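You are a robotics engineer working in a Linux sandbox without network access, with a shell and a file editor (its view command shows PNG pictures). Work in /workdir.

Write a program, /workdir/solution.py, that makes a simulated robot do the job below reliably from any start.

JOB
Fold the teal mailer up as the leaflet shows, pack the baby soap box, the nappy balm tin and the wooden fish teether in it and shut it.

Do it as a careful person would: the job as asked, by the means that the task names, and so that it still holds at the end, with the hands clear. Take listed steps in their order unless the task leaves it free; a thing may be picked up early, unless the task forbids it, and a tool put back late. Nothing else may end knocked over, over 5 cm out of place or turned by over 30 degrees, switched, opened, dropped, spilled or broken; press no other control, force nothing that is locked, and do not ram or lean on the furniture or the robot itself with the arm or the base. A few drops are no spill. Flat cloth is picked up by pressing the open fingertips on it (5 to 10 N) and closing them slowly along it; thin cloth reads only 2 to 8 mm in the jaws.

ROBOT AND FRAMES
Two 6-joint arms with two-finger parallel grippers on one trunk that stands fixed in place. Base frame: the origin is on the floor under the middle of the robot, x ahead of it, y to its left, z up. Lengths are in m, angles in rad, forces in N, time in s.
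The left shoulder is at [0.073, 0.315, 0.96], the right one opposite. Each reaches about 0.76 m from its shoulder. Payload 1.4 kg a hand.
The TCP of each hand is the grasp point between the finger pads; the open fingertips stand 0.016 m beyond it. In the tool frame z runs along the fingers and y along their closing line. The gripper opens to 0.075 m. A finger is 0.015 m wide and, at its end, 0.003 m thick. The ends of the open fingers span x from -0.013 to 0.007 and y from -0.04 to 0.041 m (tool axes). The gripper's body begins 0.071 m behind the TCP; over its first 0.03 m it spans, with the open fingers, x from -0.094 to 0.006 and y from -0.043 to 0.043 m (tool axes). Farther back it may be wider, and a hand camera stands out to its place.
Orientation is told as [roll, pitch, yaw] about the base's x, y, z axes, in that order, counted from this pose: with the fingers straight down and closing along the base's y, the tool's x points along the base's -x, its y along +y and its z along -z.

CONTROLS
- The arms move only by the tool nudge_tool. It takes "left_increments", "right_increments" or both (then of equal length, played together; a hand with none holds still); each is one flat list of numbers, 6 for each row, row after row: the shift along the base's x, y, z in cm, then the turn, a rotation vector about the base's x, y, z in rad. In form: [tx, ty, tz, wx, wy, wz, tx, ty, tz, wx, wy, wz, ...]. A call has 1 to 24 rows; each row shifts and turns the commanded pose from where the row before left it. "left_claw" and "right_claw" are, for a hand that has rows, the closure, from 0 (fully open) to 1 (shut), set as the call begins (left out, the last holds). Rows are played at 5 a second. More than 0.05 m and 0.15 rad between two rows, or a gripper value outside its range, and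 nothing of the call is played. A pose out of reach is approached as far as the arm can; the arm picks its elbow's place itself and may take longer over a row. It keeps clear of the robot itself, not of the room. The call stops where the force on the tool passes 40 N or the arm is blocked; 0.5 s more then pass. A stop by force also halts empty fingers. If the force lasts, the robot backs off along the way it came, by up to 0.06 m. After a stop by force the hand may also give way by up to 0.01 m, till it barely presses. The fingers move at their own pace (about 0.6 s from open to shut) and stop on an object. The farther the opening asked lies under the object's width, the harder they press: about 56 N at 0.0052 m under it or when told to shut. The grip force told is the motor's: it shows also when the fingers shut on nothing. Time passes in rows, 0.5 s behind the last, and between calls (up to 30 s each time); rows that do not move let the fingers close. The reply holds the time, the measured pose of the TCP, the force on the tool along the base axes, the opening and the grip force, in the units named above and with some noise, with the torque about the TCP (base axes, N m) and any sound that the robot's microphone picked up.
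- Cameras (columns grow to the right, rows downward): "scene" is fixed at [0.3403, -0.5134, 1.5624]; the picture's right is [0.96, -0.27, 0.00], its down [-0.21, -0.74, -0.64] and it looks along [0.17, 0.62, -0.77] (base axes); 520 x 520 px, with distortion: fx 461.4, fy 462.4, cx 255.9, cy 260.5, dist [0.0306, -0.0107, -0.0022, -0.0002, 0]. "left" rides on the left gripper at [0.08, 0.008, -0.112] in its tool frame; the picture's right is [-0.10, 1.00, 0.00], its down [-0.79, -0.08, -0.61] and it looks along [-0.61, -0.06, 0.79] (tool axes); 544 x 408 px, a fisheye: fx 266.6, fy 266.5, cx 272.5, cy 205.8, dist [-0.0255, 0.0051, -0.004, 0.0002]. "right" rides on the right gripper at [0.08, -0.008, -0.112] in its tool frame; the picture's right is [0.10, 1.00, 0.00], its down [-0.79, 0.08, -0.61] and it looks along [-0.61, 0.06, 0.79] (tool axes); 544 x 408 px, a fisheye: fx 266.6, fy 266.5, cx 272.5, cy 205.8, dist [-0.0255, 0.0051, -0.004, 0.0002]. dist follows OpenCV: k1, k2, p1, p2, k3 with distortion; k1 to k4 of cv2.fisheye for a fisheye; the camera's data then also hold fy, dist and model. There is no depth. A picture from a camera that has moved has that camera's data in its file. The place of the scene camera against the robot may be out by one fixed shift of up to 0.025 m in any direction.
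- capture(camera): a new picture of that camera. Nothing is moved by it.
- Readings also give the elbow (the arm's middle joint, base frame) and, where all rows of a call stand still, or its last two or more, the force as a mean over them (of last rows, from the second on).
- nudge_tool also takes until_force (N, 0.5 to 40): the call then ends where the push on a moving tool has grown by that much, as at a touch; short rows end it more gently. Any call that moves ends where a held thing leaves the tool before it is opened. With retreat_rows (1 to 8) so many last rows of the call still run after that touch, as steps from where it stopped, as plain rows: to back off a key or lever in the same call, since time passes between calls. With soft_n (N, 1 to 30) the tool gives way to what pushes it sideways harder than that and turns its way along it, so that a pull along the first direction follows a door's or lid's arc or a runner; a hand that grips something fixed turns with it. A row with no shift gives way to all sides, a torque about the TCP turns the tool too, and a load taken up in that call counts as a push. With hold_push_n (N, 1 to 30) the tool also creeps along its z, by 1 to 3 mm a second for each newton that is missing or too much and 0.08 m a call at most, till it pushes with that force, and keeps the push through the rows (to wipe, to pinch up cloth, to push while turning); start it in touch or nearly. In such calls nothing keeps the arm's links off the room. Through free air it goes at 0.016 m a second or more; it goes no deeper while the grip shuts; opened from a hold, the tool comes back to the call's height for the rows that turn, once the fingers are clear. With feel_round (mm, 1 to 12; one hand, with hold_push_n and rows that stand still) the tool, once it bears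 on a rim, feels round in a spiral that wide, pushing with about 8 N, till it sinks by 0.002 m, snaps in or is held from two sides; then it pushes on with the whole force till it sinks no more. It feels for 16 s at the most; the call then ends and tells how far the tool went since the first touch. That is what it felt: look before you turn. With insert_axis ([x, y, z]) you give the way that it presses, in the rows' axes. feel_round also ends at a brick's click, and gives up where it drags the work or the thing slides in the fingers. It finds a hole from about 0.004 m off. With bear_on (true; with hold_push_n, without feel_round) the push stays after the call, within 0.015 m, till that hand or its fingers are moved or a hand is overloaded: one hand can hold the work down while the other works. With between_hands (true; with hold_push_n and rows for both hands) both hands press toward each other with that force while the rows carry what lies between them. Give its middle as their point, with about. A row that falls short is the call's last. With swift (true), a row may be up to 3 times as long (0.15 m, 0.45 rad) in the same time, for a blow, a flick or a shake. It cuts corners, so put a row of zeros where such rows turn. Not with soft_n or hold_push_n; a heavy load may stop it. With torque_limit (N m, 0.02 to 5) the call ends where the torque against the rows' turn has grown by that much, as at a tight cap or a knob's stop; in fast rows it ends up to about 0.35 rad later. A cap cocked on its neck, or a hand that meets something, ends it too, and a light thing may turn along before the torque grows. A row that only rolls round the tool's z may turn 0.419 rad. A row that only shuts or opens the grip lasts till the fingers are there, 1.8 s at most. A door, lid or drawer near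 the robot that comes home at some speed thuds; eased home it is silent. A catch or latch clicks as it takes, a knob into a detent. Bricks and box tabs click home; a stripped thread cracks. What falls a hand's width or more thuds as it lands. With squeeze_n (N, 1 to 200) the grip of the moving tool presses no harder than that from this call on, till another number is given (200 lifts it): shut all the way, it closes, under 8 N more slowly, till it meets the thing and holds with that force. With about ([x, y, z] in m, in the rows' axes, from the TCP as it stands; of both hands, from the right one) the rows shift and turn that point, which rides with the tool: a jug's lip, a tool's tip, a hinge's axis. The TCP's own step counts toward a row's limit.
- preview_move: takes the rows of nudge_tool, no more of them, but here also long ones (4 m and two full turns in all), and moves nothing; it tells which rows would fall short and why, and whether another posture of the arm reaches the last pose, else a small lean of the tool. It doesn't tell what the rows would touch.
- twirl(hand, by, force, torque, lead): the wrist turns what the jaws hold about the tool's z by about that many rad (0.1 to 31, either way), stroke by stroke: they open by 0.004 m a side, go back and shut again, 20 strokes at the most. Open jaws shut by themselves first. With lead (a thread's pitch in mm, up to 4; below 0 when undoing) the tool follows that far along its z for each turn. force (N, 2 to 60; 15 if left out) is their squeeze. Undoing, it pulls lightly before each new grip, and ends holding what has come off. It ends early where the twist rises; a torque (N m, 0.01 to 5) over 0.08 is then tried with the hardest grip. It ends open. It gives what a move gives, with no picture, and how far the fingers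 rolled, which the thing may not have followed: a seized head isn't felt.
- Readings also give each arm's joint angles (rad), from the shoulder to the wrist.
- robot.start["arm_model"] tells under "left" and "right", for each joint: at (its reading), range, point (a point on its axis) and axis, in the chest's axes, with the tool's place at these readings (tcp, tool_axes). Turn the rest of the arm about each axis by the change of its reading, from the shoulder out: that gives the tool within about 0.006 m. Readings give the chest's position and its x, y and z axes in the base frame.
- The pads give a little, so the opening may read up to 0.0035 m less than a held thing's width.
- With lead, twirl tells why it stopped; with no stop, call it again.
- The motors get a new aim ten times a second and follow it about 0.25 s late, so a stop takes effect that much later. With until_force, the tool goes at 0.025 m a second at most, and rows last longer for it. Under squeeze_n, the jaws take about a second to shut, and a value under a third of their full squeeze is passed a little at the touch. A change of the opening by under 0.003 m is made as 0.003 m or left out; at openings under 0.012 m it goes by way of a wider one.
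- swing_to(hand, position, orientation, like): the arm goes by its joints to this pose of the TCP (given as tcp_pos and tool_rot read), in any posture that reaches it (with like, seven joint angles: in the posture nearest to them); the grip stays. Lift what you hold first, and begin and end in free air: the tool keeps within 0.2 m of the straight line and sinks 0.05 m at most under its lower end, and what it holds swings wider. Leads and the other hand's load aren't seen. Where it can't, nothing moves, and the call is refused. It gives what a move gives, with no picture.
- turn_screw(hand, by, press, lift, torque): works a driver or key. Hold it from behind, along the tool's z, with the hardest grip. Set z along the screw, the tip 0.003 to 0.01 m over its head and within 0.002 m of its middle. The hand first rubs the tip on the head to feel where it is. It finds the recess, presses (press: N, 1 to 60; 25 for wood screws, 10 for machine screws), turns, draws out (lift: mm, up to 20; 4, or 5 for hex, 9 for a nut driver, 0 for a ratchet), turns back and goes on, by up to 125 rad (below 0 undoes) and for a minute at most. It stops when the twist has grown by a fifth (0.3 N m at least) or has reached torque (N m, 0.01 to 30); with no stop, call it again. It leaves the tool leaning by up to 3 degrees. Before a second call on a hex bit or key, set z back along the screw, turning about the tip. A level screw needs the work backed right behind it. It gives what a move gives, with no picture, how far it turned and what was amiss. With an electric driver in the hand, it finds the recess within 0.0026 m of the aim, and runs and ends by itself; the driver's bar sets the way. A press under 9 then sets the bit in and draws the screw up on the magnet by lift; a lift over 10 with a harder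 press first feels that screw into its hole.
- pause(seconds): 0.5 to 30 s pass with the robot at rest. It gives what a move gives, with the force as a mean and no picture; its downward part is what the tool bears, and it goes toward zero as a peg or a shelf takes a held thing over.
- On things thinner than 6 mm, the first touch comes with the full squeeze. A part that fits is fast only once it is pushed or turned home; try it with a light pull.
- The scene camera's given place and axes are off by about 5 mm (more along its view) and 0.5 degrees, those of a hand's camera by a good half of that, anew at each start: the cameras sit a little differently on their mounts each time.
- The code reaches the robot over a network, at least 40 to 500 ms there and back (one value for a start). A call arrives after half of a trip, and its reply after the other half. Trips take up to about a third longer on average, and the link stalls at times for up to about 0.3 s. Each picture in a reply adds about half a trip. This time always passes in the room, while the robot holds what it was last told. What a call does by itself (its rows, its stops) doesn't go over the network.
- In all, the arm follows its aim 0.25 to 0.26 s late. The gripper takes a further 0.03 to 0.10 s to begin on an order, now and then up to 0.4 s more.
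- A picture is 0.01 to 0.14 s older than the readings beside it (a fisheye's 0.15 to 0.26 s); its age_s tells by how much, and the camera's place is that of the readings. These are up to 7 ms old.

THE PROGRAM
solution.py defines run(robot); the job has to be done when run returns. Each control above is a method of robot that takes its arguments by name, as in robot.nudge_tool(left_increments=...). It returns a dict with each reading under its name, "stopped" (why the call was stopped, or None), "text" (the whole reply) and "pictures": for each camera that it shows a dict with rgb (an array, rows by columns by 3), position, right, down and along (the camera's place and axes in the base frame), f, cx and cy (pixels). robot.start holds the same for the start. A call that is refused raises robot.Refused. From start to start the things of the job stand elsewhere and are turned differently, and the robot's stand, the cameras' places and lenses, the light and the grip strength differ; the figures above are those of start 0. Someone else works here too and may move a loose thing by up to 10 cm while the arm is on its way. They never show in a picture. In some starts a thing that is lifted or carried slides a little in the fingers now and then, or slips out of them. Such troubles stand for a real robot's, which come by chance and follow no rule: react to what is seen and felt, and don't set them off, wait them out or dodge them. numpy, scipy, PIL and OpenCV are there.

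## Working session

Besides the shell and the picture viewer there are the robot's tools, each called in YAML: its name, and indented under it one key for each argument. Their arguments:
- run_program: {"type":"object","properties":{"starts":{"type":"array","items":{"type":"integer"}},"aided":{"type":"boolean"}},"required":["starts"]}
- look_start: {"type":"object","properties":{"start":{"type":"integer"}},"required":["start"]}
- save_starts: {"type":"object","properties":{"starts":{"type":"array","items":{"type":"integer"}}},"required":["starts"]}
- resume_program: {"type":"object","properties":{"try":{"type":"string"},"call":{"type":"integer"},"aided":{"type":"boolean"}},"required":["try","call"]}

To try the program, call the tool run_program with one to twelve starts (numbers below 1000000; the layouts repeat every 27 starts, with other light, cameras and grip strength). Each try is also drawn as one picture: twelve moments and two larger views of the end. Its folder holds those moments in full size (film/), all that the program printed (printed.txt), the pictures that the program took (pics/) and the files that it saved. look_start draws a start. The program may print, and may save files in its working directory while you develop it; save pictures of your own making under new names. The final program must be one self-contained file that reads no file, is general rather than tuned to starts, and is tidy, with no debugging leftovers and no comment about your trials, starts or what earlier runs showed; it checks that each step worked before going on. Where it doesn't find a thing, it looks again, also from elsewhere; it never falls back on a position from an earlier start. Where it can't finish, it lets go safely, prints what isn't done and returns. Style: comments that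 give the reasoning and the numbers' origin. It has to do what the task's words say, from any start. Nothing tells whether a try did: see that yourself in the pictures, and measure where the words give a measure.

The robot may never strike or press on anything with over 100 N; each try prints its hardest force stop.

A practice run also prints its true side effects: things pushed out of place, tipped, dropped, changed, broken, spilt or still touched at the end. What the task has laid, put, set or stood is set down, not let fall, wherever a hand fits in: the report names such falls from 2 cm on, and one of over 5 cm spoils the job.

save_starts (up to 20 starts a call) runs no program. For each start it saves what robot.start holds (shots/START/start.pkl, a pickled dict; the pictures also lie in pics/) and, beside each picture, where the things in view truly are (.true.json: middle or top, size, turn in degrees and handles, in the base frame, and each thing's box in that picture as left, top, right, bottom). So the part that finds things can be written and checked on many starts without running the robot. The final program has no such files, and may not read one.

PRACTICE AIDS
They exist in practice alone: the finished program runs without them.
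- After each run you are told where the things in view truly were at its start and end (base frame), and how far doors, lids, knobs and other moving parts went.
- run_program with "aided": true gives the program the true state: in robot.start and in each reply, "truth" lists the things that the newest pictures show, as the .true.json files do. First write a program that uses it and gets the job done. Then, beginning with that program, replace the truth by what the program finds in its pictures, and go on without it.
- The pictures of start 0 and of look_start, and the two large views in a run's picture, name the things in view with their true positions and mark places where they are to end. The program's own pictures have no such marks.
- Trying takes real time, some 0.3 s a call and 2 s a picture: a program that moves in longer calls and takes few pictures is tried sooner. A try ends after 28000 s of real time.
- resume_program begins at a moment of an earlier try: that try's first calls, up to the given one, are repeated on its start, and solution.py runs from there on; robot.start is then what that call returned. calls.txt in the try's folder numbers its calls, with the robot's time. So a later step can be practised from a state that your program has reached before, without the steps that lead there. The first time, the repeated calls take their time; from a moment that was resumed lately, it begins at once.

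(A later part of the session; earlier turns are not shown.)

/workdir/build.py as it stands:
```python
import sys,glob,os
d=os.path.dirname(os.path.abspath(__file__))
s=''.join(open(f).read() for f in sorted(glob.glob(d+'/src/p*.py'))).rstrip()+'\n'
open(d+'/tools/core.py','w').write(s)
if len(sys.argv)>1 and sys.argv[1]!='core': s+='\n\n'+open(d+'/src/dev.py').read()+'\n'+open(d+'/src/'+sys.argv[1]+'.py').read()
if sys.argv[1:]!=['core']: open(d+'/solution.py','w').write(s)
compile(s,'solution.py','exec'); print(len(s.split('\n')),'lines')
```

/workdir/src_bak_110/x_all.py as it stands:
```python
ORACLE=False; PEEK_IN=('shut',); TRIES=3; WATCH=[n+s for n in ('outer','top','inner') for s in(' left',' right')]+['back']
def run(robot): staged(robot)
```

```bash
cd /workdir && cat src/p8_close.py src/p7_pack.py; sed -n '/==== fold_wing_right/,$p' runs/122_start40/log.txt | grep "look\|see_lid\|====" | cut -c1-200
```

```text
# ----------------------------------------------------------------------------------- closing

LID_VIEW = {'back': 2, 'lid': 8, 'tuck': 12, 'wing right': 8, 'wing left': 8}


def lid_frame(lid):
    """x along the lid's crease, y up the lid, z out of its inner face."""
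    return panel('lid', 89, lid) @ at((0, 111.9, 0))


def hold_side(rig, hand):
    """Press a side wall down, clear of the lid's way, unless the hand does so already."""
    if not hand.push.any():
        look(rig, hand, LID_VIEW)
        bring_back(rig, hand)
        hand.press_on(pose((102.5, -22, 61), -90, 10, 35), 20)


def on_tuck(lid, tuck, out=12):
    """A fork on the tuck flap, its tips `out` from the crease."""
    return panel('tuck', 89, lid, tuck) @ pose((25, 216.6 + out, 0), 0, 30, 90)


def pinch_tuck(rig, hand):
    """Take the flap from above; a flap that leans back is set upright by the closing fingers."""
    look(rig, hand, LID_VIEW)
    lid, tuck = rig.angles['lid'], rig.angles.get('tuck', 0)
    upright = max(tuck, 10 - lid)
    fork = shift(on_tuck(lid, upright), 0, (on_tuck(lid, tuck, 30) - on_tuck(lid, upright, 30))[1, 3], 0)
    hand.fly(backed(fork, 65), jaws=64)
    hand.move(fork, step=15)
    hand.move(on_tuck(lid, upright), jaws=20)
    hand.pinch('tuck flap')


def by_lid(lid, u, up, ahead):
    """Fingertips that come from the side and close across the lid."""
    return lid_frame(lid) @ pose((u, up, ahead), 0, 62, 90)


def behind_wing(lid, wing, out=38, jaws=50):
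    """The front fingertip on the wing's back, `out` from its crease."""
    u, _, ahead = (92.3, 0, 0) + ry(-wing) @ (out, 0, -3)
    return by_lid(lid, u, 58, ahead - jaws / 2)


def fold_wing(rig, hand):
    """While the other hand holds the lid, sweep the wing round and squeeze it flat against it."""
    holder, name = rig.other(hand), 'wing' + hand.side
    if holder.goal()[2, 3] < 100 and holder.holds_card():
        holder.withdraw(24, 50)
    if hand.holds_card():
        hand.withdraw(30, 70)
    pull = rig.angles['lid'] < -15
    if pull:  # a lid that leans far back is out of the wing hand's reach
        hold_side(rig, hand)
    else:
        hand.rest()
    pinch_tuck(rig, holder)
    if pull:
        push = FREE
        for _ in range(2):
            push = holder.follow(on_tuck(8, 0), push)
        rig.angles.update({'lid': 0, 'tuck': 10})
        hand.move(shift(hand.goal(), 20, 0, 30))
    look(rig, hand, LID_VIEW, pose((190, -40, 150), -90, 10, 20))
    lid = rig.angles['lid'] + 6
    hand.fly(behind_wing(lid, -14, 80), jaws=50)
    hand.move(*[behind_wing(lid, wing) for wing in (-28, 0, 25, 50, 75, 100, 125, 145)])
    hand.move(by_lid(lid, 66, 54, 4), jaws=10, step=5)  # or it would catch on the side wall
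    hand.move(by_lid(lid, 84, 56, 14), jaws=44)
    hand.move(by_lid(lid, 125, 70, 20), by_lid(lid, 170, 100, 30))
    rig.angles[name] = 89
    look(rig, hand, LID_VIEW, pose((190, -40, 150), -90, 10, 20))
    if rig.angles[name] < 75:
        raise Failed('the%s wing has not stayed folded' % hand.side)


def fold_tuck(rig):
    """Crank the flap far over while the lid gives way backwards, which keeps the wrist in range."""
    hand = rig.right
    hold_side(rig, rig.left)
    if not hand.holds_card():
        pinch_tuck(rig, hand)
    hand.move(*[on_tuck(*key) for key in ((-10, 30), (-30, 70), (-42, 105), (-52, 132))])
    hand.move(on_tuck(-30, 100), on_tuck(0, 70))
    hand.withdraw(30, 70)
    rig.angles.update({'lid': -10, 'tuck': 67})
    look(rig, hand, LID_VIEW)
    if rig.angles['tuck'] < 50:
        raise Failed('the tuck flap has not stayed folded')


NEAR_HOLDER = -30  # where the lid is worked; farther off, the mailer swings round the holding hand
FROM_BEHIND = pose((60, 100, 75), 0, 38)  # shows the lid's front edge against the table
# The lid at rest, and with its flap inside, which then slides down the front wall.
LID_STATES = [{'lid': lid, 'tuck': tuck} for lid, tuck in
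              ((42, 70), (62, 102), (70, 100), (77, 98), (83, 95), (89, 90))]


def behind_lid(lid, jaws=0, side=0, up=75, back=28):
    """The rear fingertip on the lid's back, `up` from its crease."""
    R = attitude(0, back, side)
    rear = apply(lid_frame(lid), (NEAR_HOLDER, up, -3))
    return at(rear - R[:, 1] * np.sign(R[1, 1]) * jaws / 2, R)


def astride(lid, tuck, out, tilt, jaws):
    """The front fingertip on the flap's back, `out` from its crease, the other beyond the corner."""
    R = attitude(0, 28, -tilt)
    front = apply(panel('tuck', 89, lid, tuck), (NEAR_HOLDER, 216.6 + out, -2))
    return at(front + R[:, 1] * np.sign(R[1, 1]) * jaws / 2, R)


def lower_lid(rig, hand):
    """Push the lid nearly shut once, so that it comes to rest half way."""
    def by_corner(lid):
        return behind_lid(lid, up=92, back=np.interp(lid, [0, 50], [40, 25]))

    behind = by_corner(rig.angles['lid'] - 11)
    hand.fly(shift(behind, 185, 0, 40), jaws=0)
    hand.move(shift(behind, 125, 0, 10), behind, step=15)
    push = FREE
    for lid in (5, 20, 35, 50, 65, 80):
        if lid > rig.angles['lid']:
            push = hand.follow(by_corner(lid), push, most=8)
            if hand.lag() > 18:  # more would only slide the mailer
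                raise Failed('a wing has caught on a side wall')
    hand.move(*map(by_corner, (60, 40, 20)))
    hand.rise(185)
    rig.angles.update({'lid': 42, 'tuck': 67})
    look(rig, hand, LID_VIEW)
    if rig.angles['lid'] < 28:
        raise Failed('the lid has not come down')


def tuck_in(rig, hand):
    """Squeeze the flap in under the lid, and lower it behind the front wall."""
    lid = min(55, rig.angles['lid'] + rig.angles['back'] - 89)
    ready = astride(lid, rig.angles['tuck'], 44, 0, 75)
    hand.fly(shift(ready, 0, 0, 45), jaws=75)
    hand.move(ready)
    # One finger folds the flap until the corner is a sharp wedge; a blunt one would slip away
    # downwards from a squeeze. The pushes are what the crease takes at each angle.
    for tuck, tilt, jaws, push in ((85, 3, 70, 1.5), (102, 8, 62, 2), (116, 14, 54, 3), (126, 20, 44, 3)):
        inward = panel('tuck', 89, 45, tuck)[:3, 2]
        hand.move((astride(45, tuck, 37, tilt, jaws), push * inward), jaws=jaws, step=6)
    hand.move((astride(46, 130, 37, 24, 35), (0, 2, 0)), jaws=35, step=6)
    hand.move((astride(47, 132, 37, 27, 28), (0, 1, 0)), jaws=28, step=6)
    look(rig, hand, LID_VIEW, None, guesses=[{'lid': 48, 'tuck': 130}, {'lid': 58, 'tuck': 120}])
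    rig.angles.update({'lid': 42, 'tuck': 70})  # if it were let go here
    hand.move(*[(astride(lid, 130, 37, lid - 22, 28), (0, 0, -2)) for lid in (54, 60, 67)], step=6)
    if hand.lag() > 20:
        raise Failed('the tuck flap has not gone in')
    for key in ((68, 120, 35, 38, 35), (69, 108, 33, 28, 44)):
        hand.move((astride(*key), (0, -0.5, -2)), jaws=key[-1], step=6)
    hand.move((behind_lid(75, 52, -15), (0, 0, -2)), jaws=52, step=6)
    hand.move((behind_lid(79, 60), (0, 0, -2)), jaws=60, step=6)


def see_lid(rig, hand):
    """Few of the lid's edges show when it is nearly shut, so its state is told by the outline."""
    hand.rise(165)
    hand.fly(shift(FROM_BEHIND, 0, 0, 90), jaws=0)
    fit = look(rig, hand, {}, FROM_BEHIND, guesses=LID_STATES)
    rig.angles.update(min(LID_STATES, key=lambda state: fit.stray_pixels({**fit.angles, **state})))
    hand.rise(185)


def shut_lid(rig):
    """Bring the lid down, get the flap in and press the lid home, from wherever it stands."""
    hand = rig.right
    if rig.angles['lid'] >= 28:
        see_lid(rig, hand)
    if rig.angles['lid'] < 55:
        hold_side(rig, rig.left)
        if rig.angles['lid'] < 28:
            lower_lid(rig, hand)
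        tuck_in(rig, hand)
        rig.left.withdraw(0, 60)
        rig.left.rest()
    else:
        hand.fly(shift(behind_lid(rig.angles['lid'], 60), 0, 0, 30), jaws=60)
    for lid, press in ((82, 3), (90, 3), (90, 12)):
        hand.move((behind_lid(lid, 60), (0, 0, -press)), step=6)
        if hand.lag() > 16:
            raise Failed('the lid does not go down')
    see_lid(rig, hand)
    if rig.angles['lid'] < 86:
        raise Failed('the lid has not stayed shut')
    hand.rest()


# ----------------------------------------------------------------------------------- packing

CARRY = 80  # fingertips' height over the table, with which a thing clears the 60 mm walls
FLOOR = 2 * HALF
UPRIGHT = {'back': 3, 'lid': 6}


def lies_inside(rig, thing):
    """Is the thing's middle within the walls, which stand 95 and 52 mm from the floor's?"""
    if thing.pose is None:
        return False
    return bool((np.abs((inverse(rig.box) @ thing.pose)[:2, 3]) < (80, 38)).all())


def free_end(rig, hand):
    """+1 for the hand's own end of the mailer, or -1 where a thing lies there already."""
    taken = [hand.to_own(thing.pose)[0, 3] for thing in rig.things if thing.packed]
    return -1 if taken and taken[0] > 0 else 1


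def spread_out(hand):
    """Open the fingers between the first two things, which makes room for the third."""
    M = pose((0, 3, CARRY), -90, PACK_LEAN)
    hand.move(M, step=20, jaws=8)
    hand.lower(FLOOR + 6)
    for jaws in (24, 40, 52, 60):
        hand.grip(jaws)
    hand.move(M, step=15, jaws=52)


def check_hold(rig):
    hand, thing, _ = rig.carried
    if abs(hand.opening() - thing.width) > 12:
        raise Failed('the %s has slipped out of the fingers' % thing.name)


def put_in(rig, hand, thing):
    """Carry the thing low to the mailer's side, lift it over the wall and set it down inside."""
    hand.rise(35)
    hand.fly(pose((190, -20, 35), -90, PACK_LEAN))
    check_hold(rig)
    held = hand.place() @ rig.carried[2]
    score, seen = thing.seek(rig.view(hand), held[:3, 3], 24)
    if score > 0.6:  # it may have slid along the pads
        slid = np.clip((inverse(hand.place()) @ seen - rig.carried[2])[:3, 3] @ (1, 0, 0), -20, 20)
        rig.carried = hand, thing, shift(rig.carried[2], slid, 0, 0)
    middle = hand.to_own(hand.aim @ rig.carried[2])[:3, 3] - hand.goal()[:3, 3]
    down = pose((thing.slot * free_end(rig, hand), 2, FLOOR) - middle, -90, PACK_LEAN)
    hand.travel(shift(hand.goal(), -10, 0, CARRY - 35), shift(down, 0, 0, CARRY - down[2, 3]))
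    check_hold(rig)
    hand.lower(down[2, 3])
    check_hold(rig)
    if hand.goal()[2, 3] > down[2, 3] + thing.HEIGHT + 8:
        raise Failed('the %s has met a wall' % thing.name)
    release(rig)
    hand.move(shift(hand.goal(), 0, 0, CARRY), step=15)


def pack(rig, thing):
    """Pick the thing up and put it in, unless it lies there, and see that it does."""
    for hand in rig.hands:
        if hand.holds_card():
            hand.withdraw(24, 50)
    find_things(rig)
    hand = hand_for(rig, thing.pose[:3, 3])
    rig.other(hand).rest()
    hand.rise(130)
    look(rig, hand, UPRIGHT)
    bring_back(rig, hand)
    if not lies_inside(rig, thing):
        hand = pick(rig, thing, [PACK_LEAN])
        if hand is None:
            make_room(rig, apply(rig.box, OUTLINE))
            hand = pick(rig, thing, [PACK_LEAN])
        if hand is None:
            raise Failed('the %s lies where it can not be taken' % thing.name)
        put_in(rig, hand, thing)
    view = look(rig, hand, UPRIGHT, pose((30, 0, 130), -90, 8)).view
    score, seen = thing.seek(view, thing.pose[:3, 3] + (0, 0, FLOOR), 30)
    thing.pose = seen if score > 0.6 else None
    if not lies_inside(rig, thing):
        raise Failed('the %s is not to be seen in the mailer' % thing.name)
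    thing.packed = True
    if sum(other.packed for other in rig.things) == 2:
        spread_out(hand)


==== fold_wing_right at call 649, t=976, real 846
#652 look hold_side right 289/342 err (-2 1 -0.4) moved (-2 -1 -0.2) back 88/89 lid -27/-28 tuck 0/0 wr 10/8 wl 1/1 | off:  
#663 look pinch_tuck left 276/329 err (2 3 -0.0) moved (4 3 0.3) back 88/89 lid -27/-28 tuck 1/0? wr 9/8 wl 0/1 | off:  
#674 look fold_wing right 304/362 err (-3 3 -0.5) moved (-4 -2 -0.5) back 89/91 lid 1/-3 tuck 11/12 wr 3/0 wl 2/1 | off:  
#684 look fold_wing right 293/346 err (-3 1 -0.3) moved (-0 -2 -0.8) back 90/91 lid 5/2 tuck 4/5 wr 95/96 wl 1/1 | off:  
==== fold_wing_left at call 686, t=1043, real 910
#693 look pinch_tuck right 284/333 err (-1 3 -0.2) moved (3 -1 0.4) back 89/91 lid -4/-8 tuck 14/13 wr 98/96 wl 3/1 | off:  
#701 look fold_wing left 266/318 err (3 3 0.3) moved (4 1 0.9) back 89/91 lid -5/-8 tuck 17/17 wr 96/96 wl 3/1 | off:  
#711 look fold_wing left 275/330 err (3 2 0.1) moved (2 -0 0.7) back 89/91 lid -2/-5 tuck 13/12 wr 96/96 wl 95/96 | off:  
==== fold_tuck at call 713, t=1098, real 961
#716 look hold_side left 256/300 err (1 3 0.2) moved (-2 1 -0.1) back 88/91 lid -2/-5 tuck 11/12 wr 95/96 wl 96/96 | off:  
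#731 look fold_tuck right 271/337 err (-1 2 -0.5) moved (-1 -1 -0.7) back 89/91 lid 0/-8 tuck 99/65 wr 93/96 wl 44/96 | off:  
==== shut_lid at call 733, t=1139, real 1014
#746 look lower_lid right 301/348 err (-0 3 -0.4) moved (1 -0 0.2) back 92/91 lid 37/40 tuck 70/64 wr 94/96 wl 44/96 | off:  
#757 look tuck_in right 101/107 err (-3 8 -0.5) moved (-3 7 0.4) back 93/89 lid 51/54 tuck 101/132 wr 94/96 wl 44/96 | off:  
  #772 see_lid:1872 r [-30 -51 163] lag [0 1 2] F [-1  1 -2] op 59.8 
  #773 see_lid:1873 r [ 61  95 164] lag [-1  5  1] F [ 2 -6 -2] op 0.0 
#776 look see_lid right 296/423 err (2 1 -0.3) moved (8 -10 0.9)  | off: wl 44/94 
  #778 see_lid:1876 r [ 54 106 183] lag [0 2 2] F [ 2 -6 -1] op 0.0 
#778 see_lid 89 true 91
```

```bash
cd /workdir && grep -h "look tuck_in" runs/11[89]_*/log.txt runs/12[0-2]_*/log.txt | cut -c1-130; grep -h "look fold_tuck\|look lower_lid" runs/12[12]_*/log.txt | sed 's/.*look//' | cut -c1-130 | awk '{printf "%s%s", $0, (NR%1?" ":"\n")}' | grep -o "err ([^)]*)\|lid [-0-9/]*\|tuck [-0-9/]*\|w[rl] [-0-9/]*" | tr '\n' ' ' | sed 's/err/\nerr/g' | head -40
```

```text
#683 look tuck_in right 97/113 err (1 4 -0.5) moved (1 2 0.7) back 91/90 lid 46/47 tuck 130/140 wr 87/88 wl 83/89 | off:  
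#774 look tuck_in right 106/116 err (-4 2 -0.2) moved (-3 0 -0.1) back 91/90 lid 48/49 tuck 130/140 wr 87/88 wl 84/89 | off:  
#658 look tuck_in right 105/112 err (-3 5 -0.3) moved (-3 2 0.4) back 90/89 lid 56/55 tuck 120/133 wr 89/88 wl 87/88 | off:  
#905 look tuck_in right 103/128 err (-2 2 -0.6) moved (-1 0 -0.1) back 91/90 lid 52/52 tuck 123/139 wr 85/88 wl 82/89 | off:  
#671 look tuck_in right 81/110 err (-4 5 0.0) moved (-3 3 0.4) back 90/90 lid 53/51 tuck 120/140 wr 87/88 wl 87/89 | off:  
#849 look tuck_in right 105/133 err (-6 4 -0.6) moved (-5 0 0.0) back 92/90 lid 49/50 tuck 128/141 wr 86/88 wl 89/89 | off:  
#666 look tuck_in right 86/104 err (3 5 0.2) moved (3 3 0.4) back 92/89 lid 47/50 tuck 101/137 wr 89/89 wl 88/89 | off:  
#688 look tuck_in right 96/115 err (2 3 -1.0) moved (2 1 -0.2) back 91/89 lid 49/51 tuck 130/138 wr 87/88 wl 91/89 | off:  
#871 look tuck_in right 110/125 err (2 3 0.0) moved (2 1 0.2) back 91/90 lid 49/50 tuck 130/138 wr 87/88 wl 83/88 | off:  
#709 look tuck_in right 109/121 err (-6 4 -0.7) moved (-6 2 0.3) back 92/90 lid 50/49 tuck 126/141 wr 87/88 wl 88/89 | off:  
#692 look tuck_in right 84/101 err (1 4 -0.3) moved (1 2 0.0) back 91/89 lid 50/52 tuck 130/135 wr 89/90 wl 87/89 | off:  
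#746 look tuck_in right 102/112 err (-2 4 -0.0) moved (-1 0 0.4) back 91/90 lid 47/47 tuck 130/143 wr 88/90 wl 91/89 | off:  
#660 look tuck_in right 113/124 err (-7 4 -0.3) moved (-6 2 0.2) back 91/90 lid 52/49 tuck 121/138 wr 88/89 wl 89/89 | off:  
#647 look tuck_in right 103/113 err (-5 2 -0.3) moved (-4 1 0.3) back 91/90 lid 53/51 tuck 120/138 wr 88/88 wl 88/88 | off:  
#757 look tuck_in right 101/107 err (-3 8 -0.5) moved (-3 7 0.4) back 93/89 lid 51/54 tuck 101/132 wr 94/96 wl 44/96 | off:  
#682 look tuck_in right 143/169 err (23 -0 -0.9) moved (11 27 11.8) back 90/89 lid 51/61 tuck 130/100 wr -45/99 wl 91/90 | off:  
#782 look tuck_in right 95/105 err (0 4 -0.1) moved (1 1 0.5) back 91/89 lid 52/52 tuck 130/134 wr 95/97 wl 98/92 | off:  
#714 look tuck_in right 99/107 err (-4 3 -0.2) moved (-2 1 0.2) back 91/90 lid 49/49 tuck 130/142 wr 90/92 wl 9/90 | off:  
#682 look tuck_in right 100/116 err (-4 5 -0.2) moved (-4 2 0.1) back 92/89 lid 49/51 tuck 130/137 wr 96/97 wl 92/89 | off:  
#826 look tuck_in right 102/119 err (0 1 -0.5) moved (1 1 0.6) back 91/90 lid 46/46 tuck 130/140 wr 91/92 wl 97/96 | off:  
#649 look tuck_in right 108/117 err (-6 4 -0.1) moved (-5 1 0.2) back 91/89 lid 54/52 tuck 120/139 wr 89/90 wl 94/90 | off:  
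tuck  
err (-0 2 -0.4) lid -13/-15 tuck 66/66 wr 89/89 wl 88/86 lid  
err (-0 2 -0.4) lid 40/40 tuck 67/66 wr 89/89 wl 88/88 tuck  
err (-1 2 -0.3) lid -8/-11 tuck 67/66 wr 87/88 wl 91/88 lid  
err (-0 3 -0.4) lid 38/40 tuck 70/66 wr 87/88 wl 91/88 tuck  
err (-1 2 -0.2) lid -11/-13 tuck 67/65 wr 88/88 wl 86/85 lid  
err (-1 2 -0.1) lid 38/40 tuck 68/65 wr 87/88 wl 83/87 tuck  
err (-0 2 -0.5) lid -9/-11 tuck 67/66 wr 87/89 wl 88/86 lid  
err (1 2 -0.7) lid 37/39 tuck 68/66 wr 87/89 wl 88/88 tuck  
err (-1 2 -0.3) lid -12/-14 tuck 67/67 wr 90/90 wl 87/87 lid  
err (-1 3 -0.2) lid 37/40 tuck 71/67 wr 89/90 wl 87/88 tuck  
err (-1 3 -0.6) lid -8/-11 tuck 67/66 wr 88/90 wl 91/88 lid  
err (-1 4 -0.6) lid 38/39 tuck 69/65 wr 88/90 wl 91/88 tuck  
err (-2 2 -0.6) lid -8/-12 tuck 67/67 wr 87/89 wl 89/87 lid  
err (-1 2 -0.3) lid 38/40 tuck 69/67 wr 88/89 wl 89/88 tuck  
err (-1 1 -0.5) lid -12/-14 tuck 67/65 wr 89/88 wl 88/86 lid  
err (-1 2 -0.4) lid 38/39 tuck 71/65 wr 88/88 wl 88/88 tuck  
err (-1 2 -0.5) lid 0/-8 tuck 99/65 wr 93/96 wl 44/96 lid  
err (-0 3 -0.4) lid 37/40 tuck 70/64 wr 94/96 wl 44/96 tuck  
err (0 2 -0.5) lid -2/-5 tuck 67/62 wr 97/99 wl 91/90 lid  
err (0 3 -0.3) lid 37/39 tuck 63/61 wr 97/99 wl 91/90 tuck  
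err (-1 3 0.1) lid -10/-9 tuck 67/66 wr 95/97 wl 98/92 lid  
err (-0 3 -0.0) lid 38/40 tuck 69/66 wr 95/97 wl 98/92 tuck  
err (-3 2 -0.5) lid -3/-12 tuck 63/68 wr 88/92 wl 95/91 lid  
err (-1 2 -0.4) lid 38/40 tuck 72/67 wr 90/92 wl 9/91 tuck  
err (-1 2 -0.4) lid -15/-11 tuck 67/66 wr 98/97 wl 92/89 lid  
err (-1 3 -0.1) lid 37/39 tuck 68/66 wr 96/97 wl 92/89 tuck  
err (-1 1 -0.5) lid -10/-13 tuck 67/65 wr 92/92 wl 97/97 lid  
err (-1 3 -0.4) lid 39/39 tuck 66/65 wr 91/92 wl 97/97 tuck  
err (-1 3 -0.1) lid -8/-12 tuck 67/67 wr 89/90 wl 94/90 lid  
err (-0 2 0.0) lid 36/40 tuck 67/66 wr 89/90 wl 94/90 
```

```bash
cd /workdir && cat src/x_all.py && python3 build.py x_all
```

```text
ORACLE=False; PEEK_IN=("roll",); TRIES=5; WATCH=[n+s for n in ('outer','top','inner') for s in(' left',' right')]+['back']
def run(robot): staged(robot)
2144 lines
```

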